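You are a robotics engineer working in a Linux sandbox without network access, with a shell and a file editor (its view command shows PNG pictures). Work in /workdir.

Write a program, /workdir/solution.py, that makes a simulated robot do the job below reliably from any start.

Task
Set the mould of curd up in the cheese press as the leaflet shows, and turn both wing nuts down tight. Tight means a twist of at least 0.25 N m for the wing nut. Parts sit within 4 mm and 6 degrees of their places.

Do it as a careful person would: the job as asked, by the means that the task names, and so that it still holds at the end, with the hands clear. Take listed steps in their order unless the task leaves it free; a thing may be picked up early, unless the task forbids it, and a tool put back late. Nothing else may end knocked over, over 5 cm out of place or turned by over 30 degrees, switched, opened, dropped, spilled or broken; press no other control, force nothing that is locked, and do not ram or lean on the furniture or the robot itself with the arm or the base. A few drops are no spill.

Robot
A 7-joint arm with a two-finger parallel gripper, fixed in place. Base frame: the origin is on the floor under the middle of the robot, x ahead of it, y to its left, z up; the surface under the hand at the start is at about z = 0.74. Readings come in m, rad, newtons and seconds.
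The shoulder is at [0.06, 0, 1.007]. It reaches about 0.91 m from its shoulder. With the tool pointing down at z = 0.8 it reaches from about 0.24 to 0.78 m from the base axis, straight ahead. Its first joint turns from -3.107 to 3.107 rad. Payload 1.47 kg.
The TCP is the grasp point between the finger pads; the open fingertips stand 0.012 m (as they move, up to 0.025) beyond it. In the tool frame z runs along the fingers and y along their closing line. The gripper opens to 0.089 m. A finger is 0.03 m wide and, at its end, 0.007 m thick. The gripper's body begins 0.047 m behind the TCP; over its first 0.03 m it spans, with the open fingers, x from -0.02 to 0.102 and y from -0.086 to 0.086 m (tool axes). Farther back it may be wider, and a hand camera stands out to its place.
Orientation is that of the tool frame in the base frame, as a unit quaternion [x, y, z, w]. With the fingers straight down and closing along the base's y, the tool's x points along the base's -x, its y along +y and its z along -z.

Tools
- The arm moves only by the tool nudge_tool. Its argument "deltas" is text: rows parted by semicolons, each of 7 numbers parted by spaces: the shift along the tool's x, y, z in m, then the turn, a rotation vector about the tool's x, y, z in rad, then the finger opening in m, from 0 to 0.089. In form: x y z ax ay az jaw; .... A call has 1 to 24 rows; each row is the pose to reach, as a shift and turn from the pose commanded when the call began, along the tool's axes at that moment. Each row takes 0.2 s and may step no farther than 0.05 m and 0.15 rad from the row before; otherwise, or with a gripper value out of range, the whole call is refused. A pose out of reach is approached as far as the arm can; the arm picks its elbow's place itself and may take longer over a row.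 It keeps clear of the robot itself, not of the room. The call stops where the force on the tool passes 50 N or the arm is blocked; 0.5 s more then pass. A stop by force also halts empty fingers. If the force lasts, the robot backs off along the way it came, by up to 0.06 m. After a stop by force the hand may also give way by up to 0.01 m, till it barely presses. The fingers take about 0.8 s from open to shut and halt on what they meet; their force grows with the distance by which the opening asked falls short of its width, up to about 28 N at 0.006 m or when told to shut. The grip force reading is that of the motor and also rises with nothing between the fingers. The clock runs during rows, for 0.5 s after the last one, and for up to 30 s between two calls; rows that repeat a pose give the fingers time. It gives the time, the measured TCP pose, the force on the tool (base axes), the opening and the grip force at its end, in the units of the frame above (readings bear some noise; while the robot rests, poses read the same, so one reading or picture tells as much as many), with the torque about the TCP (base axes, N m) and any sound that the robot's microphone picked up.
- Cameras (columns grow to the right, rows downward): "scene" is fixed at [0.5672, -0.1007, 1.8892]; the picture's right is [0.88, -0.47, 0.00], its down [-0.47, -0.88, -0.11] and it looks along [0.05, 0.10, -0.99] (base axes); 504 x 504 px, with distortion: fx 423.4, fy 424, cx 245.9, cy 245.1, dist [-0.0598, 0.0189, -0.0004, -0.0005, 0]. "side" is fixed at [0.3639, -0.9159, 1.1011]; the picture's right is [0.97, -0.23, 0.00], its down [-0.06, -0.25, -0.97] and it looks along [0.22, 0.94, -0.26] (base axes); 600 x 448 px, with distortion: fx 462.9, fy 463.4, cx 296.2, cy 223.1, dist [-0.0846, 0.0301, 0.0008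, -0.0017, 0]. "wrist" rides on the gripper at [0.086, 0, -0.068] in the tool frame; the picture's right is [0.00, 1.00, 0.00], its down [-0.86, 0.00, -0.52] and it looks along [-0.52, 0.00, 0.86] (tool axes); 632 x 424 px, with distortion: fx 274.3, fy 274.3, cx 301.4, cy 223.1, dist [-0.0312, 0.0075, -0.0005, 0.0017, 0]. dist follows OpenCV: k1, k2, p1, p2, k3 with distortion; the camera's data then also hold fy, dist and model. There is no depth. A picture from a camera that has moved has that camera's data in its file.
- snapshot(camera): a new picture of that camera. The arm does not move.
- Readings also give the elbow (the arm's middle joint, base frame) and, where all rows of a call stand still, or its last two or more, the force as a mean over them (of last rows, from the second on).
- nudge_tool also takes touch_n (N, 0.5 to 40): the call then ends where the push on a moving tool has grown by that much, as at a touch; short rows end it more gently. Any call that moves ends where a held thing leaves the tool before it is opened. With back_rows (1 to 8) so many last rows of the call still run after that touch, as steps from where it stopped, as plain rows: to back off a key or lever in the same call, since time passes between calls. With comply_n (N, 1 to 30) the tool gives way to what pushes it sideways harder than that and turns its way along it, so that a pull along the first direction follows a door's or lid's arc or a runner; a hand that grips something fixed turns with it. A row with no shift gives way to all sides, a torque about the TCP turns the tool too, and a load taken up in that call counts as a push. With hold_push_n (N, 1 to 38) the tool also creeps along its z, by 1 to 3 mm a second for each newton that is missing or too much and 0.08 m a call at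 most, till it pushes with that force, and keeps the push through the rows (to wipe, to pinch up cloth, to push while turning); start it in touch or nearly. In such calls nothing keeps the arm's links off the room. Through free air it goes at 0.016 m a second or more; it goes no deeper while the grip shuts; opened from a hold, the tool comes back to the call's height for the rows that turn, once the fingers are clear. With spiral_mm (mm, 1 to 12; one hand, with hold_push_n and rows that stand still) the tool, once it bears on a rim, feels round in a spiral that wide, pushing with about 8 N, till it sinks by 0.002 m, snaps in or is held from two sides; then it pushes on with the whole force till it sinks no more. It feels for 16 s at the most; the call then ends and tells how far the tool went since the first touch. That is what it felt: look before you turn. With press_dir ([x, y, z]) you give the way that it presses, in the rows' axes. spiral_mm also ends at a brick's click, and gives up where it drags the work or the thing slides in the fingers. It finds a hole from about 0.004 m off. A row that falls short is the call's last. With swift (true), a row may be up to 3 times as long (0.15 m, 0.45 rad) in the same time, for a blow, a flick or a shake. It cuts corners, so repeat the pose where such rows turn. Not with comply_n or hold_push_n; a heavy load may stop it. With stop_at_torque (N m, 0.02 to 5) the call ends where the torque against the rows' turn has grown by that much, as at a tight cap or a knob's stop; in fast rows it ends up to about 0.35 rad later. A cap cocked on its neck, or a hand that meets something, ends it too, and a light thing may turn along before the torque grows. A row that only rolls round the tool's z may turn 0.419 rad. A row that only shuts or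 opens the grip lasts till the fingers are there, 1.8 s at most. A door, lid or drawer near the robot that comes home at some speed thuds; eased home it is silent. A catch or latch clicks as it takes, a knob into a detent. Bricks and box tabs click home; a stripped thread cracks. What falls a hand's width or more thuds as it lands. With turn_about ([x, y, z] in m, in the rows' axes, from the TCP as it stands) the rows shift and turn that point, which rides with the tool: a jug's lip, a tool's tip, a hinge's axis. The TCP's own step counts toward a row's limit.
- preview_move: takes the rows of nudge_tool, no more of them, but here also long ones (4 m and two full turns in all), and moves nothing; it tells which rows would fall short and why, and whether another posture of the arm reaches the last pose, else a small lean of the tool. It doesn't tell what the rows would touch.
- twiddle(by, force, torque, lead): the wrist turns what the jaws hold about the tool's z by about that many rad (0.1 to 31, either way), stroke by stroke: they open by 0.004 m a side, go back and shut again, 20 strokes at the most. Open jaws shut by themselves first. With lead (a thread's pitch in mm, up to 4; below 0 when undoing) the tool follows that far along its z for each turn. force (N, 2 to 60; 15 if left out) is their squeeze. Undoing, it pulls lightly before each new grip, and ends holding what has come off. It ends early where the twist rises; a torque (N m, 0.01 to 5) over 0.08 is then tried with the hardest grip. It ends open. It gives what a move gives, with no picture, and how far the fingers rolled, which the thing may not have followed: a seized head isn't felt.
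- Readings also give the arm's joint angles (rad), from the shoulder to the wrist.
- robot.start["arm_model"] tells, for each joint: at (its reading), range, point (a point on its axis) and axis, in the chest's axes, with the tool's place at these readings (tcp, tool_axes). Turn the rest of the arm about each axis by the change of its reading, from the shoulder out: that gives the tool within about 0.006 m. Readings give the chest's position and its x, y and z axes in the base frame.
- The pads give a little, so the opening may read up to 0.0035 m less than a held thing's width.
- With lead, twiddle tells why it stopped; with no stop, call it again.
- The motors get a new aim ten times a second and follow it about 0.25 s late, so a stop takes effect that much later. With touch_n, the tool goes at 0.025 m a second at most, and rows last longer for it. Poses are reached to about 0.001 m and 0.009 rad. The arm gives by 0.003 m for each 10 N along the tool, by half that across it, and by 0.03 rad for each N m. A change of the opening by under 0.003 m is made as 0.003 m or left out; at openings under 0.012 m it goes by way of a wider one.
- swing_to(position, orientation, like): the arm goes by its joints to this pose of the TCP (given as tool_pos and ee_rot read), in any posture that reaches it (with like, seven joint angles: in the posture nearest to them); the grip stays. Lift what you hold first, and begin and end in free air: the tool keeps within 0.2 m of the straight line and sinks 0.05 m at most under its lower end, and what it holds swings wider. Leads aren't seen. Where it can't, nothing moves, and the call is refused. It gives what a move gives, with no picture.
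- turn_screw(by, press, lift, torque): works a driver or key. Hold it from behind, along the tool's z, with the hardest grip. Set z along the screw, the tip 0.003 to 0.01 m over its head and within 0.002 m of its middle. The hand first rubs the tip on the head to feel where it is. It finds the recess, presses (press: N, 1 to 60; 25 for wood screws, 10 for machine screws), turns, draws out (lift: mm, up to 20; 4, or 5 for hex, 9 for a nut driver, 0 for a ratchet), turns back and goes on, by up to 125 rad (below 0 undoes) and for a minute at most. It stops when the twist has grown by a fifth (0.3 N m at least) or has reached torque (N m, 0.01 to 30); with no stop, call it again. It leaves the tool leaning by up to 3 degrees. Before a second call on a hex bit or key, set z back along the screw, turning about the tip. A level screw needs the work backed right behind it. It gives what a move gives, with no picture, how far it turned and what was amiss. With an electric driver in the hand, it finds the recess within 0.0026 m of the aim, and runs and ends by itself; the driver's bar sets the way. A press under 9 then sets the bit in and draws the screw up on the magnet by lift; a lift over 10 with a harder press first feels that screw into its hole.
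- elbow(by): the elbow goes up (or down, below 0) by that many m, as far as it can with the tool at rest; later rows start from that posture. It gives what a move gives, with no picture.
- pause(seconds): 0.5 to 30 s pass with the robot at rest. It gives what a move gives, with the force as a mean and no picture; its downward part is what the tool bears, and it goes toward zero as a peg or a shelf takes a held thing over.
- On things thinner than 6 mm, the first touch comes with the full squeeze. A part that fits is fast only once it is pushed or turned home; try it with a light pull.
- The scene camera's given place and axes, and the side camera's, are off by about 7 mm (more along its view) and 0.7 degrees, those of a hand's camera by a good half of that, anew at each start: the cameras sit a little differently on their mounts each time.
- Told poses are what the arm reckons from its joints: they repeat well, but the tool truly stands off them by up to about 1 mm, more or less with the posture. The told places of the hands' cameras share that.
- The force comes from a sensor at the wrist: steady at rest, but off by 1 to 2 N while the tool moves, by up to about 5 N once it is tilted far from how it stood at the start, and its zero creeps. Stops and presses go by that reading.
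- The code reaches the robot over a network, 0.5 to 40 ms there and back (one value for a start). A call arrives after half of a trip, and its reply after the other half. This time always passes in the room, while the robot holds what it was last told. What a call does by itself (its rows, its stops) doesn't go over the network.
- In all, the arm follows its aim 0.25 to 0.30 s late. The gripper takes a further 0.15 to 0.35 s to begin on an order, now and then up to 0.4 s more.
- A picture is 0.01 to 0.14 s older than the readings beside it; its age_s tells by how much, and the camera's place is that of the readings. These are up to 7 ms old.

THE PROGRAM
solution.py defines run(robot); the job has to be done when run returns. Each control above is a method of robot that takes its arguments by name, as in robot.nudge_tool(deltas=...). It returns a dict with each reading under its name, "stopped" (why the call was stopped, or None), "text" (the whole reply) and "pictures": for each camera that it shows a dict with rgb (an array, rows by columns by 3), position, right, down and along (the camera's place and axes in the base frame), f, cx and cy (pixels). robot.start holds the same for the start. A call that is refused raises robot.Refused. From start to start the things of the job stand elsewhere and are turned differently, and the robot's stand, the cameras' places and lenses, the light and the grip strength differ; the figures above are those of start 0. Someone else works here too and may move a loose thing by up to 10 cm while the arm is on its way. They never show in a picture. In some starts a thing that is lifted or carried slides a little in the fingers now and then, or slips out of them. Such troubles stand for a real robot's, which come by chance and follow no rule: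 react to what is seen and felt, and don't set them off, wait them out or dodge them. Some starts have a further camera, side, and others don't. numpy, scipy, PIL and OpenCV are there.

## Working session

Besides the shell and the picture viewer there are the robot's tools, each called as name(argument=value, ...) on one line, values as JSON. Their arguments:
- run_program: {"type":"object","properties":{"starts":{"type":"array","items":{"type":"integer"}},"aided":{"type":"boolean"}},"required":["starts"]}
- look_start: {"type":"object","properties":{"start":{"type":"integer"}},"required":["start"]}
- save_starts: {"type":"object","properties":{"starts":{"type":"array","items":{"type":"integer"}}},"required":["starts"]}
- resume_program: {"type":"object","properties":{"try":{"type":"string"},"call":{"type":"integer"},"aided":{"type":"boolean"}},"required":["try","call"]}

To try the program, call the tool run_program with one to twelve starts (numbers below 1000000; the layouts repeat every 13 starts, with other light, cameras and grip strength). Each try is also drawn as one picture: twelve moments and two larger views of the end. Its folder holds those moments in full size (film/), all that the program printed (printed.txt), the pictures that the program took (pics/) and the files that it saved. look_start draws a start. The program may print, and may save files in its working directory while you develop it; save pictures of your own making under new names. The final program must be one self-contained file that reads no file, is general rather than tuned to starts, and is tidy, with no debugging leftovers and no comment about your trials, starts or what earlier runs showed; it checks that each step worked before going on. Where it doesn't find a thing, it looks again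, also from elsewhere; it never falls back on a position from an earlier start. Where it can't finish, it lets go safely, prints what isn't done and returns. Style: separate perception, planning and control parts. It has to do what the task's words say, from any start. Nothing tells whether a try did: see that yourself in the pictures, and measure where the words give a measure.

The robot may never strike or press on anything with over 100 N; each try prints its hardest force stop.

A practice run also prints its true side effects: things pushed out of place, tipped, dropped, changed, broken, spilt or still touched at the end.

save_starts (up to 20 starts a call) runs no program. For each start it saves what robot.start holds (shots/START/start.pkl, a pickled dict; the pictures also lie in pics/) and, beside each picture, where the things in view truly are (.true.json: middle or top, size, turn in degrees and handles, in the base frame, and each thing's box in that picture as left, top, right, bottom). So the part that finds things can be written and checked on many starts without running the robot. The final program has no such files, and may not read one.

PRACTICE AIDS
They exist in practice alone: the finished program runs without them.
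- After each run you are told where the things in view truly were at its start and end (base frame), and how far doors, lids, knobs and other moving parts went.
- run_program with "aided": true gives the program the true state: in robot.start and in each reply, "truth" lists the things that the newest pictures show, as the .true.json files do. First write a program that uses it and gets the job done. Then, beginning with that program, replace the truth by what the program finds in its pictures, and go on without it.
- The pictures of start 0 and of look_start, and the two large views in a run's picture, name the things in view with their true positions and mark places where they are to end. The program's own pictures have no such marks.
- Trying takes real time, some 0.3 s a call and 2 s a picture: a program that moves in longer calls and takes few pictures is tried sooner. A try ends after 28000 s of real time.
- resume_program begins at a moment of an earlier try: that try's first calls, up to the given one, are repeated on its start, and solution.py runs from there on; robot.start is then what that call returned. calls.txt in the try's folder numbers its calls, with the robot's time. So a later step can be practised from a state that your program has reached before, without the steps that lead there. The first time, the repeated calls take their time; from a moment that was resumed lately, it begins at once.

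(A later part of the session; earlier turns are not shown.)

```bash
cd /workdir; sed -n 1,560p solution.py
```

```text
"""Sets a mould of curd up in a cheese press and turns its two wing nuts down tight.

The file has five parts: geometry, models of the things, perception (wrist camera),
planning (reach, clearance, grasps, paths) and control (moves, skills, the job).
Lengths are in metres, angles in radians, poses are 4 x 4 matrices.
"""
from collections import Counter
from contextlib import suppress
from dataclasses import dataclass
from functools import lru_cache, partial
from itertools import product

import cv2
import numpy as np
from scipy.spatial.transform import Rotation

MM = 0.001
DEG = np.pi / 180
UP = np.array([0.0, 0.0, 1.0])


# ======================================================================================
# Geometry
# ======================================================================================

def pose(shift=(0, 0, 0), turn=(0, 0, 0)):
    """The pose with this position and this rotation vector."""
    matrix = np.eye(4)
    matrix[:3, :3] = cv2.Rodrigues(np.asarray(turn, float))[0]
    matrix[:3, 3] = shift
    return matrix


inverse = np.linalg.inv


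def apply(matrix, points):
    return np.asarray(points, float) @ matrix[:3, :3].T + matrix[:3, 3]


def moved(matrix, shift=(0, 0, 0), turn=(0, 0, 0)):
    """The pose shifted, and turned about its own origin, along the outer axes."""
    result = pose(turn=turn) @ matrix
    result[:3, 3] = matrix[:3, 3] + shift
    return result


def raised(matrix, height):
    return moved(matrix, height * UP)


def turn_of(matrix):
    return Rotation.from_matrix(matrix[:3, :3]).as_rotvec()


def yaw_of(matrix):
    return np.arctan2(matrix[1, 0], matrix[0, 0])


def alike(first, second, shift, turn):
    """Whether two poses differ by less than this shift and this turn."""
    change = inverse(first) @ second
    return length(change[:3, 3]) < shift and np.trace(change[:3, :3]) > 1 + 2 * np.cos(turn)


def wrap(angle, period=2 * np.pi):
    return (angle + period / 2) % period - period / 2


def length(vectors):
    return np.linalg.norm(vectors, axis=-1)


def unit(vectors):
    return vectors / np.maximum(length(vectors), 1e-12)[..., None]


def cross(a, b):
    return np.array([a[1] * b[2] - a[2] * b[1], a[2] * b[0] - a[0] * b[2], a[0] * b[1] - a[1] * b[0]])


def heading(angle):
    return np.stack([np.cos(angle), np.sin(angle), np.zeros_like(angle)], axis=-1)


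def spaced(low, high, step):
    return np.linspace(low, high, max(2, int(np.ceil(abs(high - low) / step)) + 1))


def _slab(start, way, low, high):
    """Where lines start + t * way enter and leave the range low..high."""
    way = np.where(np.abs(way) < 1e-9, 1e-9, way)
    first, second = (low - start) / way, (high - start) / way
    return np.minimum(first, second), np.maximum(first, second)


class Box:
    """A solid box, given by its ranges along x, y and z."""

    def __init__(self, x, y, z):
        self.low, self.high = np.sort(np.array([x, y, z], float)).T

    def distance(self, points):
        beyond = np.maximum(self.low - points, points - self.high)
        return length(np.maximum(beyond, 0)) + np.minimum(beyond.max(axis=-1), 0)

    def crossed(self, points, eye):
        """The length of each line from a point to the eye that lies in the solid."""
        enter, leave = _slab(points, eye - points, self.low, self.high)
        share = np.minimum(leave.min(axis=1), 1) - np.maximum(enter.max(axis=1), 0)
        return np.maximum(share, 0) * length(eye - points)

    def skin(self, step):
        grid = np.array(list(product(*(spaced(a, b, step) for a, b in zip(self.low, self.high)))))
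        return grid[self.distance(grid) > -1e-6]


class Tube:
    """An upright cylinder, with a bore if inner is given."""

    def __init__(self, outer, z, inner=0.0, at=(0, 0)):
        self.outer, self.inner, self.z, self.at = outer, inner, z, np.array(at, float)

    def distance(self, points):
        radius = length(points[:, :2] - self.at)
        across = radius - self.outer
        if self.inner:
            across = np.maximum(across, self.inner - radius)
        along = np.maximum(self.z[0] - points[:, 2], points[:, 2] - self.z[1])
        outside = np.hypot(np.maximum(across, 0), np.maximum(along, 0))
        return outside + np.minimum(np.maximum(across, along), 0)

    def crossed(self, points, eye):
        """The length of each line from a point to the eye that lies in the solid."""
        way, start = eye - points, points[:, :2] - self.at
        enter, leave = np.clip(_slab(points[:, 2], way[:, 2], *self.z), 0, 1)
        square = np.maximum((way[:, :2] ** 2).sum(axis=1), 1e-12)
        middle = -(start * way[:, :2]).sum(axis=1) / square

        def within(radius):
            half = middle ** 2 - ((start ** 2).sum(axis=1) - radius ** 2) / square
            half = np.sqrt(np.maximum(half, 0))
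            share = np.minimum(leave, middle + half) - np.maximum(enter, middle - half)
            return np.maximum(share, 0)

        return (within(self.outer) - within(self.inner)) * length(way)

    def skin(self, step):
        circles = [radius * heading(spaced(0, 2 * np.pi, step / max(radius, MM))[1:])
                   for radius in spaced(self.inner, self.outer, step)]
        disc = np.vstack(circles) + [*self.at, 0]
        grid = np.vstack([disc + z * UP for z in spaced(*self.z, step)])
        return grid[self.distance(grid) > -1e-6]


# ======================================================================================
# Models of the things and of the hand
# ======================================================================================
# An edge is a table with one row per sample: its point, its tangent, the way out of the
# face that it bounds, and a tint. The tint weighs red, green and blue so that the sum
# falls on the way out; with ANY, every change of colour counts.

ANY = (0, 0, 0)
WOOD = (1.0, 0, -0.6)
WHITE = (0.3, 0.3, 0.4)
PALE = (0.9, 0.3, -0.3)
GREEN = (-0.4, 1.3, -0.6)
BRASS = (1.0, 0.3, -1.6)
NOT_BLUE = (1.3, 0.2, -0.7)
DARK = (-0.3, -0.3, -0.4)
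EDGE_STEP = 2 * MM


def ring(radius, z, tint, at=(0, 0), hole=False):
    count = int(np.clip(2 * np.pi * radius / EDGE_STEP, 28, 90))
    out = heading(np.linspace(0, 2 * np.pi, count, endpoint=False))
    return np.hstack([radius * out + [*at, z], np.cross(UP, out), -out if hole else out,
                      np.tile(tint, (count, 1))])


def line(start, end, out, tint):
    start, way = np.array(start, float), np.subtract(end, start)
    count = int(np.clip(length(way) / EDGE_STEP, 2, 36))
    points = start + np.outer((np.arange(count) + 0.75) / (count + 0.5), way)
    return np.hstack([points, np.tile([*unit(way), *out, *tint], (count, 1))])


def border(corners, z, tint):
    """Level lines through the corners; the face lies to their left."""
    points = np.array([[x, y, z] for x, y in corners])
    return np.vstack([line(a, b, np.cross(unit(b - a), UP), tint)
                      for a, b in zip(points, points[1:])])


def rectangle(x, y, z, tint):
    return border([(x[0], y[0]), (x[1], y[0]), (x[1], y[1]), (x[0], y[1]), (x[0], y[0])], z, tint)


def coil(radius, heights, wire, tint):
    """The upper and lower edge of a wire that passes through the heights, one turn apart."""
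    turns = spaced(0, len(heights) - 1, 0.06)
    out = heading(2 * np.pi * turns)
    middle = radius * out + np.outer(np.interp(turns, range(len(heights)), heights), UP)
    along = unit(np.gradient(middle, axis=0))
    return np.vstack([np.hstack([middle + side * wire / 2, along, np.tile([*side, *tint], (len(turns), 1))])
                      for side in (UP, -UP)])


def flanks(tube, tint, eye):
    """The two lines along which a cylinder's side turns away from the eye."""
    way = eye[:2] - tube.at
    spread = np.arccos(min(1.0, tube.outer / max(length(way), MM)))
    lines = []
    for out in heading(np.arctan2(way[1], way[0]) + np.array([spread, -spread])):
        foot = tube.outer * out + [*tube.at, 0]
        lines.append(line(foot + tube.z[0] * UP, foot + tube.z[1] * UP, out, tint))
    return np.vstack(lines) if spread > 0.5 else np.empty((0, 12))


def plate_rim(corners, half, tint, eye):
    """The silhouette of an upright plate with these (x, z) corners, given clockwise."""
    points, lines = np.array([[x, 0, z] for x, z in corners]), []
    for start, end in zip(points, points[1:]):
        out = np.cross(unit(end - start), (0, 1, 0))
        face = np.array([0, -half, 0]) * np.sign(eye[1] * (out @ (eye - start)))
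        lines.append(line(start + face, end + face, out, tint))
    return np.vstack(lines)


def both(half):
    return -half, half


@dataclass(eq=False)
class Shape:
    """A kind of thing, with its origin under its middle."""
    name: str
    solids: list
    outline: list = ()          # level edges that are seen from above, to find it by
    details: list = ()          # further edges, to measure it by
    sides: list = ()            # functions that give the edges which depend on the eye's place
    period: float = 0.0         # the turn after which it looks the same; 0 if it is round
    rests: list = ()            # its tilts about x and y, in degrees, when it has fallen
    reversible: bool = False    # it is the same upside down

    def __post_init__(self):
        self.skin = np.vstack([solid.skin(7 * MM) for solid in self.solids])
        self.radius = length(self.skin[:, :2]).max()
        self.height = self.skin[:, 2].max()
        self.bounds = Box(*zip(self.skin.min(axis=0), self.skin.max(axis=0)))
        self.middle = self.height / 2 * UP
        self.size = length(self.skin - self.middle).max()
        self.turns = np.arange(0, 2 * np.pi - 0.01, self.period or 15 * DEG)

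    def edges(self, eye):
        return np.vstack([*self.outline, *self.details, *(side(eye) for side in self.sides)])

    def distance(self, points):
        return np.min([solid.distance(points) for solid in self.solids], axis=0)

    def lean(self, cosine):
        """How far it is from upright, given the upward part of its z axis."""
        return np.arccos(np.clip(np.abs(cosine) if self.reversible else cosine, -1, 1))

    def hides(self, points, eye):
        if not self.bounds.crossed(points, eye).any():
            return np.zeros(len(points), bool)
        return sum(solid.crossed(points, eye) for solid in self.solids) > 1.2 * MM


# The press has its origin on the table midway between its rods, x along their line and
# y toward its back.
ROD_X, ROD_RADIUS, ROD_TOP = 0.082, 0.005, 0.247
PLATE_TOP, RECESS_Y, RECESS_FLOOR = 0.0215, -0.088, 0.0155
PLINTH_TOP, PLINTH_RIM = 0.052, 0.056
TRAY_FLOOR = 0.004
CURD_TOP = 0.042
FOLLOWER_DISC = 0.012
WING_HALF = 0.00225


def _press():
    plate = both(0.108), (-0.122, 0.062)
    x, y = 0.0635, 0.0595
    rods = [Tube(ROD_RADIUS, (PLATE_TOP, ROD_TOP), at=(at, 0)) for at in both(ROD_X)]
    slabs = [Box(*plate, (0, RECESS_FLOOR)), Box(plate[0], (RECESS_Y + 0.022, plate[1][1]), (0, PLATE_TOP)),
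             Box(plate[0], (plate[1][0], RECESS_Y - 0.022), (0, PLATE_TOP)),
             *(Box((np.sign(end) * 0.022, end), plate[1], (0, PLATE_TOP)) for end in plate[0])]
    return Shape(
        "press", [*slabs, Box(both(x), both(y), (PLATE_TOP, PLINTH_TOP)), *rods],
        outline=[rectangle(*plate, PLATE_TOP, WOOD),
                 ring(0.0235, PLATE_TOP, WOOD, (0, RECESS_Y), hole=True),
                 border([(x, -y), (x, y), (-x, y), (-x, -y)], PLINTH_RIM, WOOD)],
        details=[rectangle(*plate, 0, WOOD), *(ring(0.0041, ROD_TOP, ANY, rod.at) for rod in rods)],
        sides=[partial(flanks, Tube(0.0046, (0.19, ROD_TOP - 2 * MM), at=rod.at), ANY) for rod in rods],
        period=2 * np.pi)


def _leaflet():
    half, depth, top = 0.21, 0.14, 0.265
    steps = [Box(both(half), (depth * k / 10, depth * (k + 1) / 10), (top * k / 10, top * (k + 1) / 10))
             for k in range(10)]
    slopes = [line((x, 0, 0), (x, depth / 2, top / 2), (np.sign(x), 0, 0), PALE) for x in both(half)]
    foot = border([(-half, 0), (half, 0)], MM, PALE)
    return Shape("leaflet", steps, outline=[foot, *slopes], period=2 * np.pi)


def _board():
    face, top = (both(0.115), both(0.045)), 0.008
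    return Shape("peg board", [Box(*face, (0, top))], outline=[rectangle(*face, top, WOOD)],
                 period=np.pi)


def _cup():
    wall = Tube(0.0222, (0, 0.033), 0.0205)
    return Shape("whey cup", [wall, Tube(0.0205, (0, 0.002))], outline=[ring(0.0205, 0.033, NOT_BLUE)],
                 details=[ring(0.022, 0.001, ANY)], sides=[partial(flanks, wall, ANY)])


def _fallen_cup():
    return Shape("whey cup", CUP.solids, CUP.outline, [*CUP.details, ring(0.0222, 0.033, ANY)], CUP.sides,
                 rests=[(30, 0), (90, 0), (180, 0)])


def _tray():
    x, y, top, spout, lip = 0.056, 0.052, 0.0176, 0.012, -0.078
    corners = [(spout, lip), (spout, -y), (x, -y), (x, y), (-x, y), (-x, -y), (-spout, -y),
               (-spout, lip)]
    walls = [Box((side * x, side * (x - 3 * MM)), both(y), (0, top)) for side in (-1, 1)]
    walls += [Box(both(x), (side * y, side * (y - 3 * MM)), (0, top)) for side in (-1, 1)]
    return Shape("whey tray", [Box(both(x), both(y), (0, TRAY_FLOOR)), *walls,
                               Box(both(spout), (lip, -y), (0, top))],
                 outline=[border(corners, top - 0.7 * MM, PALE)], period=2 * np.pi,
                 rests=[(15, 0), (-15, 0), (0, 15), (0, -15)])


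def _mould():
    wall = Tube(0.041, (0, 0.072), 0.0385)
    return Shape("mould", [wall, Tube(0.0385, (0, CURD_TOP - MM))], outline=[ring(0.0411, 0.072, PALE)],
                 details=[ring(0.0379, CURD_TOP, ANY), ring(0.0408, 0.002, ANY)],
                 sides=[partial(flanks, wall, ANY)], rests=[(18, 0), (90, 0)])


def _follower():
    disc, knob = Tube(0.037, (0.002, FOLLOWER_DISC)), Tube(0.009, (FOLLOWER_DISC, 0.033))
    return Shape("follower", [Tube(0.035, (0, 0.002)), disc, knob, Tube(0.007, (0.033, 0.036))],
                 outline=[ring(0.0368, FOLLOWER_DISC, GREEN)],
                 details=[ring(0.0069, 0.036, ANY), ring(0.0368, 0.002, GREEN)],
                 sides=[partial(flanks, knob, ANY)], rests=[(20, 0), (50, 0), (140, 0)])


def _block():
    wall = Tube(0.025, (0, 0.048), 0.0115)
    return Shape("pusher block", [wall],
                 outline=[ring(0.025, 0.048, WOOD), ring(0.0095, 0.046, WOOD, hole=True)],
                 details=[ring(0.025, 0, WOOD)], sides=[partial(flanks, wall, WOOD)],
                 rests=[(25, 0), (90, 0)], reversible=True)


def _bar():
    face, top = (both(0.102), both(0.017)), 0.016
    holes = [ring(0.0058, top, WOOD, (x, 0), hole=True) for x in both(ROD_X)]
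    return Shape("press bar", [Box(*face, (0, top))], outline=[rectangle(*face, top, WOOD), *holes],
                 details=[rectangle(*face, 0, WOOD)], period=np.pi, rests=[(0, 10), (0, 25), (90, 0)],
                 reversible=True)


def _spring():
    wall = Tube(0.0112, (0, 0.037), 0.0084)
    return Shape("spring", [wall, Tube(0.0097, (0.039, 0.04), 0.009)],
                 outline=[ring(0.0104, 0.0384, WHITE), ring(0.0084, 0.0384, WHITE, hole=True)],
                 sides=[partial(flanks, wall, ANY)], reversible=True)


def _fallen_spring():
    heights = [0.0017, *np.linspace(0.0051, 0.0349, 7), 0.0383]
    return Shape("spring", [Tube(0.0112, (0, 0.04))], details=[coil(0.0105, heights, 0.0025, WHITE)],
                 sides=[partial(flanks, Tube(0.0103, (0.002, 0.038)), ANY)], rests=[(50, 0), (90, 0)])


def _washer():
    return Shape("washer", [Tube(0.015, (0, 0.008), 0.0068)],
                 outline=[ring(0.0151, 0.008, WHITE), ring(0.0053, 0.007, WHITE, hole=True)],
                 details=[ring(0.015, 0, ANY)], rests=[(20, 0), (55, 0), (90, 0)], reversible=True)


def _nut():
    hub, half = Tube(0.0105, (0, 0.0147), 0.0055), WING_HALF
    corners = [(0.0105, 0.0147), (0.0173, 0.026), (0.0235, 0.026), (0.026, 0.022)]
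    rise, crest, fall = ([line((end * a[0], side * half, a[1]), (end * b[0], side * half, b[1]),
                               (0, side, 0), tint) for end, side in product((-1, 1), (-1, 1))]
                         for a, b, tint in zip(corners, corners[1:], (ANY, BRASS, ANY)))
    wings = [Box((end * near, end * far), both(half), z) for end in (-1, 1)
             for near, far, z in [(0.0105, 0.0173, (0.006, 0.0147)), (0.0173, 0.0235, (0.013, 0.025)),
                                  (0.0235, 0.025, (0.016, 0.022))]]
    return Shape("wing nut", [hub, *wings],
                 outline=[ring(0.0105, 0.0147, BRASS), ring(0.0055, 0.0147, WOOD, hole=True), *crest],
                 details=rise + fall, sides=[partial(flanks, hub, ANY)], period=np.pi)


def _fallen_nut():
    wing = [(0.0105, 0.0163), (0.0182, 0.0265), (0.0247, 0.0258), (0.0259, 0.0164), (0.0198, 0.006),
            (0.0105, 0.003)]
    wings = wing, [(-x, z) for x, z in reversed(wing)]
    return Shape("wing nut", NUT.solids, details=[ring(0.0105, z, ANY) for z in (0, 0.015)],
                 sides=[partial(plate_rim, corners, WING_HALF, BRASS) for corners in wings],
                 period=np.pi, rests=[(35, 0), (90, 0), (125, 0), (180, 0)])


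PRESS, LEAFLET, BOARD = _press(), _leaflet(), _board()
PEG = Shape("peg", [Tube(0.006, (0, 0.016))])       # each spring is stored on one
CUP, TRAY, MOULD, FOLLOWER, BLOCK = _cup(), _tray(), _mould(), _follower(), _block()
BAR, SPRING, WASHER, NUT = _bar(), _spring(), _washer(), _nut()
FALLEN = {CUP: _fallen_cup(), SPRING: _fallen_spring(), NUT: _fallen_nut()}     # they show other edges then


WIDE_OPEN, PAD_HALF = 0.089, 0.016


def finger_swing(gap):
    """How far out and how far forward a finger's outer joint stands at this opening."""
    out = gap / 2 - 0.009
    return out + 0.035, np.sqrt(0.055 ** 2 - out ** 2) - 0.091


def finger_reach(gap):
    """How far the fingertips stand beyond the TCP."""
    return finger_swing(gap)[1] + 0.061


PALM = [Box(both(0.023), both(0.053), (-0.075, -0.047)),
        Box(both(0.031), both(0.053), (-0.11, -0.075)),
        Box(both(0.038), both(0.051), (-0.18, -0.11)),
        Box((-0.059, -0.03), both(0.017), (-0.127, -0.082))]
CAMERA = [Box((0.078, 0.113), both(0.014), (-0.1, -0.062)),
          Box((0.03, 0.085), both(0.006), (-0.135, -0.092))]


@lru_cache(maxsize=None)
def _hand_shapes(millimetres):
    half = millimetres * MM / 2
    out, forward = finger_swing(2 * half)
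    tip = finger_reach(2 * half)
    fingers, rims = [], []
    for side in (-1, 1):
        pad, back, shank = side * (half + np.array([-0.0005, 0.007, 0.0081]))
        end = tip - 0.0021
        rims += [line((-0.0131, pad, end - 0.03), (-0.0131, pad, end - 0.003), (-1, 0, 0), DARK),
                 line((-0.012, pad, end), (0.012, pad, end), UP, DARK),
                 line((0.016, back, end - 0.013), (0.016, back, end - MM), (0, side, 0), DARK),
                 line((0.016, shank, end - 0.033), (0.016, shank, end - 0.02), (0, side, 0), DARK)]
        fingers += [
            Box(both(0.016), (side * half, side * (half + 0.007)), (tip - 0.015, tip)),
            Box(both(0.016), (side * half, side * (half + 0.013)), (tip - 0.058, tip - 0.015)),
            Box(both(0.016), (side * half, side * out), (forward, tip - 0.04)),
            Box(both(0.007), (side * 0.04, side * (out + 0.022)), (forward - 0.03, forward + 0.008))]
    return Shape("fingers", fingers + PALM[:1], details=rims), Shape("hand", fingers + PALM + CAMERA)


def finger_shape(gap):
    """The fingers and their knuckles, in the tool's frame."""
    return _hand_shapes(round(gap / MM))[0]


def hand_shape(gap):
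    """The fingers with the palm and the camera, in the tool's frame."""
    return _hand_shapes(round(gap / MM))[1]


# ======================================================================================
# Perception
# ======================================================================================

class Picture:
    """A picture, with its lens and the pose that the robot told for its camera."""

    def __init__(self, data, tool=None, gap=0.0):
        self.rgb = cv2.GaussianBlur(np.asarray(data["rgb"], np.float32), (0, 0), 0.7)
        self.focal = np.array([data["f"], data.get("fy", data["f"])])
        self.centre = np.array([data["cx"], data["cy"]])
        self.distortion = np.array(data.get("dist", np.zeros(5)), float)
        axes = np.column_stack([data["right"], data["down"], data["along"]])
        self.told = pose(data["position"], Rotation.from_matrix(axes).as_rotvec())
        self.tool, self.gap = tool, gap

    def project(self, points):
        """The pixels of points that are given in the camera's frame."""
        depth = np.maximum(points[..., 2], MM)
        x, y = np.clip(points[..., 0] / depth, -3, 3), np.clip(points[..., 1] / depth, -3, 3)
        k1, k2, p1, p2, k3 = self.distortion
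        r2 = x * x + y * y
        radial = 1 + r2 * (k1 + r2 * (k2 + r2 * k3))
        bent = np.stack([x * radial + 2 * p1 * x * y + p2 * (r2 + 2 * x * x),
                         y * radial + 2 * p2 * x * y + p1 * (r2 + 2 * y * y)], axis=-1)
        return bent * self.focal + self.centre

    def trace(self, edges, to_camera):
        """The pixels of a model's edges, and their tangents and outward normals in the picture."""
        pixels, ahead, outside = (self.project(apply(to_camera, edges[:, :3] + 0.2 * MM * way))
                                  for way in (0, edges[:, 3:6], edges[:, 6:9]))
        tangent = unit(ahead - pixels)
        normal = tangent[:, ::-1] * [1, -1]
        normal[((outside - pixels) * normal).sum(axis=1) < 0] *= -1
        return pixels, tangent, normal

    def holds(self, pixels):
        return np.all((pixels > 3) & (pixels < np.array(self.rgb.shape[1::-1]) - 4), axis=-1)

    def shows(self, points, screens):
        """Which points are in view and behind none of the screens, all in the camera's frame."""
        seen = (points[:, 2] > 0.02) & self.holds(self.project(points))
        for screen in screens:
            back = inverse(screen.pose)
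            seen[seen] = ~screen.shape.hides(apply(back, points[seen]), back[:3, 3])
        return seen

    def colours(self, pixels):
        return cv2.remap(self.rgb, pixels.astype(np.float32), None, cv2.INTER_LINEAR,
                         borderMode=cv2.BORDER_REPLICATE)

    def grain(self, blur):
        """The way in which the colour changes at each pixel, as a vector at twice its angle."""
        along_y, along_x = np.gradient(self.rgb, axis=(0, 1))
        change = along_x + 1j * along_y
        light = cv2.GaussianBlur(self.rgb.mean(axis=2), (0, 0), 2) + 40
        doubled = (change ** 2).sum(axis=2) / ((np.abs(change) ** 2).sum(axis=2) + (0.06 * light) ** 2)
        return cv2.GaussianBlur(np.float32(np.dstack([doubled.real, doubled.imag])), (0, 0), blur)


class EdgeMatch:
    """The picture's edges that lie next to a model's edges, within so many pixels."""
    LEAST_CONTRAST = 0.022
    AMPLE_CONTRAST = 0.12
    MOST_SKEW = 0.8

    def __init__(self, picture, edges, to_camera, reach):
        self.picture, self.points = picture, edges[:, :3]
        pixels, tangent, normal = picture.trace(edges, to_camera)

        steps = np.arange(-reach - 1, reach + 1.01, 0.5)
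        scan = pixels[:, None] + steps[:, None] * normal[:, None]
        profile = np.mean([picture.colours(scan + side * tangent[:, None])
                           for side in (-1, 0, 1)], axis=0)
        fall = profile[:, :-2] - profile[:, 2:]
        tint = edges[:, None, 9:]
        contrast = np.where(tint.any(axis=2), (fall * tint).sum(axis=2), 0.6 * length(fall))
        contrast /= profile.mean(axis=(1, 2))[:, None] + 40

        before, here, after = contrast[:, :-2], contrast[:, 1:-1], contrast[:, 2:]
        steps = steps[2:-2]
        peak = (here >= before) & (here > after) & (here > self.LEAST_CONTRAST)
        merit = peak * np.tanh(here / self.AMPLE_CONTRAST) * np.exp(-0.7 * (steps / reach) ** 2)
        best = np.arange(len(pixels)), merit.argmax(axis=1)
        bend = np.minimum(before[best] - 2 * here[best] + after[best], -1e-9)
        offset = steps[best[1]] + np.clip(0.25 * (before[best] - after[best]) / bend, -0.5, 0.5)

        self.weight = peak[best] * np.sqrt(np.tanh(np.abs(here[best]) / self.AMPLE_CONTRAST))
        self.tangent, self.normal, self.found = tangent, normal, pixels + offset[:, None] * normal

    def misses(self, to_camera):
```

```bash
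cd /workdir && sed -n 561,1120p solution.py
```

```text
        pixels = self.picture.project(apply(to_camera, self.points))
        return ((pixels - self.found) * self.normal).sum(axis=1)

    def agrees(self, to_camera):
        """Which samples lie on an edge of the picture that runs their way."""
        colours, ways = self.picture.colours, np.stack([self.tangent, self.normal])
        along, across = length(colours(self.found + ways) - colours(self.found - ways))
        return (self.weight > 0) & (np.abs(self.misses(to_camera)) < 1.0) & (along < self.MOST_SKEW * across)


@dataclass(eq=False)
class Thing:
    shape: Shape
    pose: np.ndarray
    fallen: bool = False        # it does not stand level on the table, the board or the press

    @property
    def place(self):
        return self.pose[:3, 3]

    @property
    def middle(self):
        return apply(self.pose, self.shape.middle)

    @property
    def lean(self):
        return self.shape.lean(self.pose[2, 2])

    @property
    def look(self):
        return FALLEN.get(self.shape, self.shape) if self.fallen else self.shape

    @property
    def skin(self):
        return apply(self.pose, self.shape.skin)

    def distance(self, points):
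        return self.shape.distance(apply(inverse(self.pose), points))

    def overlaps(self, other):
        """Whether the two would have to stand in one another."""
        apart = length(self.middle - other.middle)
        if apart > self.shape.size + other.shape.size:
            return False
        twin = self.shape is other.shape and apart < 0.012
        return twin or (other.distance(self.skin + 3 * MM * UP) < -MM).mean() > 0.05


@dataclass
class Fit:
    """How well a model lies on the pictures."""
    pose: np.ndarray
    agrees: np.ndarray          # for each sample of its edges in view, whether it was seen there

    @property
    def share(self):
        return self.agrees.sum() / max(len(self.agrees), 40)

    @property
    def evidence(self):
        return (self.agrees - 0.4).sum()


@dataclass
class Sight:
    """A model in a picture. Given the unknowns, where() gives its pose in the camera's frame."""
    picture: Picture
    shape: Shape
    where: object
    screens: list = ()          # things, in the camera's frame, that may stand before it

    def match(self, unknowns, reach):
        to_camera = self.where(unknowns)
        edges = self.shape.edges(inverse(to_camera)[:3, 3])
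        seen = self.picture.shows(apply(to_camera, edges[:, :3]),
                                  [Thing(self.shape, to_camera), *self.screens])
        return EdgeMatch(self.picture, edges[seen], to_camera, reach) if seen.sum() > 7 else None


def adjust(sights, spread, reaches, start=None):
    """The unknowns that lay the models on the pictures' edges, and which samples then agree.

    Each unknown is expected within its spread of zero. The search narrows through the reaches.
    """
    spread = np.asarray(spread, float)
    unknowns = np.zeros(len(spread)) if start is None else np.array(start, float)
    free = np.flatnonzero(spread)
    probes = 1e-6 * np.eye(len(spread))[free]
    for reach in reaches:
        pairs = [(sight, match) for sight in sights if (match := sight.match(unknowns, reach))]
        if not pairs:
            return unknowns, np.zeros(1, bool)

        def misses(values):
            return np.concatenate([match.misses(sight.where(values)) for sight, match in pairs])

        trust = np.concatenate([match.weight for _, match in pairs])
        miss = misses(unknowns)
        slopes = np.array([misses(unknowns + probe) - miss for probe in probes]).T * 1e6
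        step = np.zeros(len(free))
        for _ in range(5):
            weight = trust ** 2 / (1 + ((miss + slopes @ step) / (0.25 * reach)) ** 2)
            pull = spread[free] ** -2.0
            step = -np.linalg.solve((slopes.T * weight) @ slopes + np.diag(pull),
                                    (slopes.T * weight) @ miss + pull * unknowns[free])
        unknowns[free] += step
    return unknowns, np.concatenate([match.agrees(sight.where(unknowns)) for sight, match in pairs])


class Eye:
    """Finds and measures things in the wrist camera's pictures."""
    LEVEL = (0.01, 0.01, 0, 0, 0, 0.2)          # how far a thing on a level top may be off a rough pose
    FREE = (0.01, 0.01, 0.008, 0.2, 0.2, 0.2)   # and one that may lie in any way

    def __init__(self):
        self.correction = np.eye(4)     # the true camera in the frame of the told one

    def camera(self, picture):
        return picture.told @ self.correction

    def _screens(self, picture, things):
        back = inverse(self.camera(picture))
        things = [*things, Thing(finger_shape(picture.gap), picture.tool)]
        return [Thing(thing.shape, back @ thing.pose) for thing in things]

    def exposed(self, thing, picture, others):
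        """The share of a thing's upper half that the picture should show."""
        points = apply(inverse(self.camera(picture)), thing.skin[thing.skin[:, 2] >= thing.middle[2]][::3])
        return picture.shows(points, self._screens(picture, others)).mean()

    def measure(self, shape, rough, pictures, others=(), spread=LEVEL, reaches=(5, 3, 2)):
        """The fit of a thing near a rough pose."""
        def sight(picture):
            back = inverse(self.camera(picture))
            return Sight(picture, shape, lambda x: back @ moved(rough, x[:3], x[3:]),
                         self._screens(picture, others))

        change, agrees = adjust([sight(picture) for picture in pictures], spread, reaches)
        return Fit(moved(rough, change[:3], change[3:]), agrees)

    def measure_fallen(self, shape, rough, pictures, others, restarts):
        """The best fit in all six ways, from a rough pose and from so many more around it."""
        def fit(start):
            return self.measure(shape, start, pictures, others, self.FREE, (6, 4, 3, 2))

        chance, fits = np.random.default_rng(0), [fit(rough)]
        for _ in range(restarts):
            best = best_of(fits).pose
            turn = [*chance.normal(0, 0.08, 2), chance.normal(0, 0.15 if shape.period else 2)]
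            jolt = pose(shape.middle + chance.normal(0, [0.002, 0.002, 0.004]), turn) @ pose(-shape.middle)
            deeper = chance.normal(0, 0.015) * (best - self.camera(pictures[0]))[:3, 3]
            fits.append(fit(moved(best @ jolt, deeper)))
        return best_of(fits)

    def in_hand(self, load, picture, slide, sag, reaches):
        """The fit, in the tool's frame, of a held thing that may have slid down and sagged by about so much."""
        tool, down = inverse(self.camera(picture)) @ picture.tool, -picture.tool[2, :3]
        pads = pose((0, 0, finger_reach(picture.gap) - 0.008))
        overhang = np.clip(cross(load.middle - pads[:3, 3], down)[1] / 0.025, -1, 1)
        rough = moved(pads @ pose(turn=(0, sag * overhang, 0)) @ inverse(pads) @ load.pose, slide * down)

        def slid(change):
            return pads @ pose(change[:3], change[3:]) @ inverse(pads) @ rough

        sight = Sight(picture, load.shape, lambda x: tool @ slid(x), self._screens(picture, ()))
        change, agrees = adjust([sight], reaches[0] * np.array([1, 0.2, 1, 2, 15, 2]) * 1e-4, reaches)
        return Fit(slid(change), agrees)

    def align_on_fingers(self, pictures):
        """Finds roughly where the camera sits on the hand from the open fingers."""
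        sights = [self._finger_sight(picture) for picture in pictures]
        tries = [adjust(sights, [0.01] * 3 + [0] * 3, (16, 10, 5, 3, 2), [x, y, 0, 0, 0, 0])
                 for x, y in product((-0.005, 0, 0.005), repeat=2)]
        self.correction = self.correction @ pose(max(tries, key=lambda found: found[1].mean())[0][:3])

    def _finger_sight(self, picture):
        tool = inverse(self.camera(picture)) @ picture.tool
        return Sight(picture, finger_shape(picture.gap), lambda x: inverse(pose(x[:3], x[3:6])) @ tool)

    def calibrate(self, press, pictures):
        """Finds the camera's mount and fits the press together, from pictures taken all round it."""
        def sight(picture):
            back = inverse(self.camera(picture))
            return Sight(picture, PRESS,
                         lambda x: inverse(pose(x[:3], x[3:6])) @ back @ moved(press, x[6:9], x[9] * UP),
                         self._screens(picture, ()))

        sights = [*map(sight, pictures), *map(self._finger_sight, pictures)]
        change, agrees = adjust(sights, [0.003] * 3 + [0.01] * 3 + [0.01] * 3 + [0.1], (7, 5, 3, 2, 2))
        self.correction = self.correction @ pose(change[:3], change[3:6])
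        return Fit(moved(press, change[6:9], change[9] * UP), agrees)

    def paleness(self, points, pictures):
        """The share of those points in view that look white or light grey."""
        pale = []
        for picture in pictures:
            pixels = picture.project(apply(inverse(self.camera(picture)), points))
            colours = picture.colours(pixels[None])[0][picture.holds(pixels)]
            pale += list(colours.min(axis=1) > np.maximum(0.75 * colours.max(axis=1), 70))
        return sum(pale) / max(len(pale), 1)

    def _slopes(self, picture, grid, z, tint):
        """How a tint falls along x and y, softly capped, in the picture laid on a level plane."""
        points = apply(inverse(self.camera(picture)), grid + z * UP)
        pixels = picture.project(points)
        colours = picture.colours(pixels)
        plain = cv2.GaussianBlur(colours @ np.float32(tint), (0, 0), 0.8)
        light = cv2.GaussianBlur(colours.mean(axis=2), (0, 0), 2) + 40
        along_y, along_x = np.gradient(-plain)
        scale = (picture.holds(pixels) & (points[..., 2] > 0.02)) / (np.hypot(along_x, along_y) + 0.05 * light)
        return np.float32(along_x * scale), np.float32(along_y * scale)

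    def propose(self, shape, picture, centre, radius, count):
        """Level poses around the centre, at its height, where the shape's outline fits best."""
        cell = float(np.clip(shape.radius / 25, 1.0 * MM, 5 * MM))
        margin = int(shape.radius / cell) + 2
        span = np.arange(-int(radius / cell) - margin, int(radius / cell) + margin + 1) * cell
        grid = np.stack([*np.meshgrid(span, span), np.zeros((len(span),) * 2)], axis=-1) + centre
        outline = np.vstack(shape.outline)
        outline = outline[::max(1, len(outline) // 45)]
        planes = [(round(row[2], 4), tuple(row[9:])) for row in outline]
        slopes = {plane: self._slopes(picture, grid, *plane) for plane in set(planes)}

        size = len(span) - 2 * margin
        best, best_yaw = np.full((size, size), -np.inf, np.float32), np.zeros((size, size))
        for yaw in np.arange(0, shape.period or 1e-3, 1.6 * cell / shape.radius):
            turn = pose(turn=yaw * UP)
            cells = np.rint(apply(turn, outline[:, :3])[:, :2] / cell).astype(int) + margin
            score = np.zeros((size, size), np.float32)
            for (x, y), out, plane in zip(cells, apply(turn, outline[:, 6:9]), planes):
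                for slope, share in zip(slopes[plane], out):
                    cv2.scaleAdd(slope[y:y + size, x:x + size], share, score, score)
            best_yaw[score > best] = yaw
            np.maximum(best, score, out=best)

        poses = []
        for _ in range(count):
            y, x = np.unravel_index(best.argmax(), best.shape)
            if best[y, x] < 0.15 * len(outline):
                break
            poses.append(pose(grid[y + margin, x + margin], best_yaw[y, x] * UP))
            cv2.circle(best, (int(x), int(y)), 6, -1.0, -1)
        return poses

    def search(self, shape, pictures, centre, radius, others=(), count=4):
        """The fits of such a thing that may stand level within the radius."""
        return [self.measure(shape, rough, pictures, others) for picture in pictures
                for rough in self.propose(shape, picture, centre, radius, count)]

    def propose_fallen(self, shape, picture, spots, spacing):
        """Rough poses of a thing that has fallen near one of the spots of a grid, the best first."""
        back, cell = inverse(self.camera(picture)), max(2.5 * MM, shape.radius / 20)
        grain = picture.grain(0.5 * cell / MM)
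        span = spaced(-spacing / 2, spacing / 2, cell)
        offsets = np.array(list(product(span, span, [0])))
        found = []
        for tilts, spot in product(shape.rests, spots):
            rest = pose(turn=np.array([*tilts, 0]) * DEG) @ pose(-shape.middle)
            middle = spot - apply(rest, shape.skin)[:, 2].min() * UP
            centre = picture.project(apply(back, middle))
            if not picture.holds(centre):
                continue
            shifts, tries = picture.project(apply(back, middle + offsets)) - centre, []
            for yaw in np.arange(0, 2 * np.pi, 2.2 * cell / max(shape.radius, 0.02)):
                rough = pose(middle, yaw * UP) @ rest
                eye = inverse(back @ rough)[:3, 3]
                edges = shape.edges(eye)[::2]
                pixels, _, normal = picture.trace(edges[~shape.hides(edges[:, :3], eye)], back @ rough)
                if len(pixels) > 11:
                    wanted = (normal @ [1, 1j]) ** 2
                    seen = cv2.remap(grain, np.float32(shifts[:, None] + pixels), None, cv2.INTER_LINEAR)
                    scores = (seen[..., 0] @ wanted.real + seen[..., 1] @ wanted.imag) / len(pixels)
                    tries.append((scores.max(), moved(rough, offsets[scores.argmax()])))
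            found += sorted(tries, key=lambda pair: -pair[0])[:3]
        return [rough for _, rough in sorted(found, key=lambda pair: -pair[0])]


def best_of(fits):
    return max(fits, key=lambda fit: fit.evidence)


class Scene:
    """The things that have been seen, and where they are."""
    SURE = 0.55         # the share of a thing's edges that has to be seen to find it
    LIKELY = 0.35       # and to confirm it where it is expected
    CLEARLY = 0.15      # by how much it has to be greater to show that a thing has shifted
    NEAR = (8, 5, 3, 2)

    def __init__(self, eye, table):
        self.eye, self.table = eye, table
        self.press = None
        self.loose, self.seated, self.pegs = [], [], []
        self.last_seen = {}     # for each shape, the place at which one was last lost sight of
        self.footing = []       # points of the table on which something has been seen to stand

    def things(self, but=None):
        everything = self.press, *self.seated, *self.loose, *self.pegs
        return [thing for thing in everything if thing not in (but, None)]

    def stock(self, shape):
        return [thing for thing in self.loose if thing.shape is shape]

    def forget(self, thing):
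        """Notes that it is no longer known how and just where a thing lies."""
        self.loose = [other for other in self.loose if other is not thing]
        self.seated = [other for other in self.seated if other is not thing]
        self.last_seen[thing.shape] = thing.middle

    def on_table(self, place):
        hull = cv2.convexHull(np.float32(self.footing))
        return cv2.pointPolygonTest(hull, (float(place[0]), float(place[1])), False) >= 0

    def ground(self, place):
        """The height of the top on which a loose thing would stand there."""
        foot = np.array([[place[0], place[1], self.table + MM]])
        tops = {BOARD: BOARD.height, PRESS: PLATE_TOP}
        return self.table + max([tops[thing.shape] for thing in self.things()
                                 if thing.shape in tops and thing.distance(foot)[0] < 0], default=0)

    def _credible(self, shape, fits):
        """The fits that are sure and lie in no known thing, the best first."""
        return [fit for fit in sorted(fits, key=lambda fit: -fit.evidence)
                if fit.share >= self.SURE and not any(map(Thing(shape, fit.pose).overlaps, self.things()))]

    def standing(self, shape, pictures, centre, radius):
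        """The fits of such things that stand level in free places within the radius."""
        small = shape.radius < BOARD.radius / 2
        fits = []
        for top in (0, BOARD.height, PLATE_TOP) if small else (0,):
            middle = np.array([centre[0], centre[1], self.table + top])
            fits += self.eye.search(shape, pictures, middle, radius, self.things())
        return self._credible(shape, [fit for fit in fits
                                      if abs(self.ground(fit.pose[:3, 3]) - fit.pose[2, 3]) < MM])

    def lying(self, shape, picture, centre, radius):
        """The fits of such things that lie in any way, on the table or on other things."""
        look, spacing, spots = FALLEN.get(shape, shape), 0.08, []
        skins = np.vstack([thing.skin for thing in self.things() if thing.shape is not LEAFLET])
        span = np.arange(-int(radius / spacing), int(radius / spacing) + 1) * spacing
        for x, y in product(centre[0] + span, centre[1] + span):
            heights = skins[np.abs(skins[:, :2] - [x, y]).max(axis=1) < spacing / 2, 2] - self.table
            spots += [np.array([x, y, self.table + 0.004 + 0.03 * level])
                      for level in {0, *np.rint(heights / 0.03)}]
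        return self._credible(shape, [self.eye.measure_fallen(look, rough, [picture], self.things(), 3)
                                      for rough in self.eye.propose_fallen(look, picture, spots, spacing)[:40]])

    def discover(self, shape, pictures, centre, radius, most):
        """Adds standing things of the shape, as far as they are seen, till there are so many."""
        if len(self.stock(shape)) >= most:
            return
        for fit in self.standing(shape, pictures, centre, radius):
            thing = Thing(shape, fit.pose)
            if shape is LEAFLET and not self._faces_robot(thing, pictures):
                continue
            if len(self.stock(shape)) < most and not any(map(thing.overlaps, self.loose)):
                self.loose.append(thing)
                self.footing.append(thing.place[:2])

    def _faces_robot(self, leaflet, pictures):
        white = self.eye.paleness(leaflet.skin[::20], pictures) > 0.5
        return white and leaflet.pose[:2, 1] @ unit(leaflet.place[:2]) > 0.3

    def suspects(self, shape, picture, centre):
        """The places where one picture seems to show one more such thing, the likeliest first."""
        fits = self.standing(shape, [picture], centre, 0.2) + self.lying(shape, picture, centre, 0.2)
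        places = []
        for fit in sorted(fits, key=lambda fit: -fit.share * fit.evidence):
            place = apply(fit.pose, shape.middle)
            if all(length(place - other) > 0.03 for other in places):
                places.append(place)
        return places

    def _borne_out(self, thing, pictures):
        """Whether a thing rests on something and shows in more than one picture."""
        skin, others = thing.skin, self.things()
        gap = min(skin[:, 2].min() - self.table, *(other.distance(skin).min() for other in others))
        shares = [self.eye.measure(thing.look, thing.pose, [picture], others, reaches=(2,)).share
                  for picture in pictures]
        return abs(gap) < 0.005 and sorted(shares)[-2] > (0.6 if thing.fallen else 0.45)

    def examine(self, shape, pictures, place):
        """Adds and gives the thing at a place, if close pictures from several sides bear it out."""
        look, others = FALLEN.get(shape, shape), self.things()
        fits = [self.eye.measure_fallen(look, fit.pose, pictures, others, 3)
                for picture in pictures for fit in self.lying(shape, picture, place, 0)[:3]]
        if fits:
            fits.append(self.eye.measure_fallen(look, best_of(fits).pose, pictures, others, 25))
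        finds = [(fit.share, Thing(shape, fit.pose)) for fit in self.standing(shape, pictures, place, 0.04)[:1]]
        for fit in self._credible(shape, fits)[:1]:
            thing = Thing(shape, fit.pose, fallen=True)
            finds.append((fit.share - np.interp(thing.lean, (0.1, 0.2, 0.7), (0.3, 0.06, 0)), thing))
        for _, thing in sorted(finds, key=lambda find: -find[0]):
            if self._borne_out(thing, pictures):
                self.loose.append(thing)
                return thing
        return None

    def in_view(self, thing, picture):
        return self.eye.exposed(thing, picture, self.things(but=thing)) > 0.7

    def refresh(self, picture):
        """Measures the loose things in view anew, and follows those that have been moved."""
        for thing in [thing for thing in self.loose if thing.shape is not LEAFLET and not thing.fallen]:
            if self.in_view(thing, picture) and not self.confirm(thing, [picture], self.SURE):
                self.loose.remove(thing)
                elsewhere = self.standing(thing.shape, [picture], thing.place, 0.13)
                thing.pose = elsewhere[0].pose if elsewhere else thing.pose
                self.loose.append(thing)

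    def confirm(self, thing, pictures, least=LIKELY):
        """Measures a thing where it is expected. Tells whether it is there."""
        fit = best_of(self.eye.measure(look, thing.pose, pictures, self.things(but=thing), reaches=reaches)
                      for look in {thing.shape, thing.look} for reaches in (self.NEAR, self.NEAR[-2:]))
        if fit.share >= least:
            thing.pose = fit.pose
        return fit.share >= least

    def lies_flat(self, thing, pictures):
        """Whether no side of a thing that seems level is propped up."""
        fit = self.eye.measure(thing.shape, thing.pose, pictures, self.things(but=thing), Eye.FREE, self.NEAR)
        return (apply(fit.pose, thing.shape.skin) - thing.skin)[:, 2].max() < 2.3 * MM

    def confirm_press(self, picture, held=()):
        """Measures the press anew. Tells whether it is still there or close by."""
        old, others = self.press.pose, [*self.things(but=self.press), *held]
        still = self.eye.measure(PRESS, old, [picture], others, (0.5 * MM, 0.5 * MM, 0, 0, 0, 0.002), (2, 2))
        shifted = self.eye.measure(PRESS, old, [picture], others, reaches=(12, *self.NEAR))
        if shifted.share > max(still.share + self.CLEARLY, self.SURE):
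            self._move_press(shifted.pose)
            return True
        if still.share >= self.LIKELY:
            self._move_press(moved(still.pose, (old - still.pose)[:3, 3] / 2))
        return still.share >= 0.8 * self.LIKELY

    def follow_press(self, pictures, held=()):
        """Looks for the press all round its last place. Tells whether it was found."""
        others = [*self.loose, *held]
        roughs = [fit.pose for fit in self.eye.search(PRESS, pictures, self.press.place, 0.15, others)]
        fit = best_of(self.eye.measure(PRESS, rough, pictures, others + self._filling(rough))
                      for rough in (self.press.pose, *roughs))
        if fit.share >= self.LIKELY:
            self._move_press(fit.pose)
        return fit.share >= self.LIKELY

    def _filling(self, new):
        """The seated parts as they would stand with the press in a new pose."""
        return [Thing(thing.shape, new @ inverse(self.press.pose) @ thing.pose) for thing in self.seated]

    def _move_press(self, new):
        for thing, shifted in zip(self.seated, self._filling(new)):
            thing.pose = shifted.pose
        self.press.pose = new

    def follow_turn(self, thing, picture):
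        """Measures how a thing is turned about its upright axis. Gives its place, if that is sure."""
        fit = best_of(self.eye.measure(thing.shape, pose(thing.place, yaw * UP), [picture])
                      for yaw in np.arange(0, thing.shape.period, 0.2))
        if fit.share >= self.LIKELY:
            thing.pose = pose(thing.place, yaw_of(fit.pose) * UP)
        return fit.pose[:3, 3] if fit.share >= self.SURE else None

    def follow_slide(self, load, picture):
        """Corrects the pose of the held thing if it has clearly slid in the fingers."""
        still = self.eye.in_hand(load, picture, 0, 0, (2, 2))
        slid = best_of(self.eye.in_hand(load, picture, slide * MM, sag * DEG, self.NEAR)
                       for slide, sag in product((0, 4, 8, 12), (0, 3, 6)))
        if slid.share > max(1.8 * still.share, self.LIKELY + 0.1):
            load.pose = slid.pose


# ======================================================================================
# Planning
# ======================================================================================

FINGERS_DOWN = np.diag([1.0, -1.0, -1.0, 1.0])


def tool_pose(place, azimuth, tilt=0.0):
    """The camera stands toward the azimuth; with a tilt the fingers point that way too."""
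    return pose(place, azimuth * UP) @ pose(turn=(0, -tilt, 0)) @ FINGERS_DOWN


class Reach:
    """What the arm reaches, and where its wrist and forearm then are, with the elbow up."""
    GIRTH = 0.05
    LEAST_SPARE = 0.004
    MOST_ROLL = 2.4

    def __init__(self, start):
        model = start["arm_model"]
        points, axes = np.array(model["point"]), np.array(model["axis"])
        self.shoulder = start["chest position"] + points[1] @ np.array(start["chest axes"])
        self.upper_arm = length(points[3] - points[1])
        self.forearm = length(points[5] - points[3])
        elbows = [pose(points[3], (limit - model["at"][3]) * axes[3]) for limit in model["range"][3]]
        self.shortest = min(length(apply(elbow, points[5] - points[3]) - points[1]) for elbow in elbows) + 0.02
        self.longest = self.upper_arm + self.forearm
        self.kink = np.arccos(abs(unit(points[5] - points[3]) @ axes[4]))
        self.hand = (model["tcp"] - points[5]) @ axes[6]
        self.crank = length(cross(model["tcp"] - points[5], axes[6]))

    def bearing(self, place):
        return np.arctan2(place[1] - self.shoulder[1], place[0] - self.shoulder[0])

    def place(self, bearing, radius, z):
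        return np.array([*self.shoulder[:2], z]) + radius * heading(bearing)

    def attitude(self, tool):
        """The tool's lean, as a level rotation vector, and its roll away from the arm's line."""
        axis = cross(-UP, tool[:3, 2])
        lean = unit(axis) * np.arctan2(length(axis), -tool[2, 2])
        return lean, wrap(yaw_of(pose(turn=-lean) @ tool) - self.bearing(tool[:3, 3]))

    def blend(self, start, end, shares):
        """Poses on the straight way to the end; the wrist rolls the way that its joint allows."""
        (lean, roll), (end_lean, end_roll) = self.attitude(start), self.attitude(end)
        azimuth = roll + self.bearing(start[:3, 3])
        swing = end_roll + self.bearing(end[:3, 3]) - azimuth
        return [pose(start[:3, 3] + share * (end - start)[:3, 3], lean + share * (end_lean - lean))
                @ tool_pose((0, 0, 0), azimuth + share * swing) for share in shares]

    def through(self, start, waypoints, stride, turn):
        """Poses through the waypoints that are at most a stride and a turn apart."""
        tools = []
        for first, last in zip([start, *waypoints], waypoints):
            (lean, roll), (end_lean, end_roll) = self.attitude(first), self.attitude(last)
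            swing = end_roll + self.bearing(last[:3, 3]) - roll - self.bearing(first[:3, 3])
            count = max(length((last - first)[:3, 3]) / stride, (abs(swing) + length(end_lean - lean)) / turn)
            tools += self.blend(first, last, np.linspace(0, 1, int(count) + 2)[1:])
        return tools

    def wrist(self, tool):
        """The wrist's centre, the axis about which it bends (to the left), and the forearm's way."""
        centre = back = tool[:3, 3] - self.hand * tool[:3, 2]
        for _ in range(3):
            span, ahead = length(centre - self.shoulder), heading(self.bearing(centre))
            fold = (span ** 2 + self.forearm ** 2 - self.upper_arm ** 2) / (2 * span * self.forearm)
            rise = np.arcsin((centre - self.shoulder)[2] / span) - np.arccos(min(fold, 1)) - self.kink
            forearm = np.cos(rise) * ahead + np.sin(rise) * UP
            axis = unit(cross(forearm, tool[:3, 2]))
            axis *= np.sign(cross(ahead, axis)[2])
            centre = back - self.crank * cross(tool[:3, 2], axis)
        return centre, axis, forearm

    def wrist_line(self, tool):
        """Points along the middle of the wrist, of the motor at its side and of the forearm."""
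        centre, axis, forearm = self.wrist(tool)
        return np.array([*(tool[:3, 3] - share * self.hand * tool[:3, 2] for share in (0.75, 1)), centre,
                         *(centre - 0.05 * axis - way * forearm for way in (0, 0.05, 0.1, 0.15))])

    def bend(self, tool):
        """The angle between forearm and hand. Near zero the wrist is apt to wind itself up."""
        _, axis, forearm = self.wrist(tool)
        return np.arctan2(cross(forearm, tool[:3, 2]) @ axis, forearm @ tool[:3, 2])

    def spare(self, tool):
        """By how much the arm could still both stretch and fold at this pose."""
        span = length(self.wrist(tool)[0] - self.shoulder)
        return min(self.longest - span, span - self.shortest)
```

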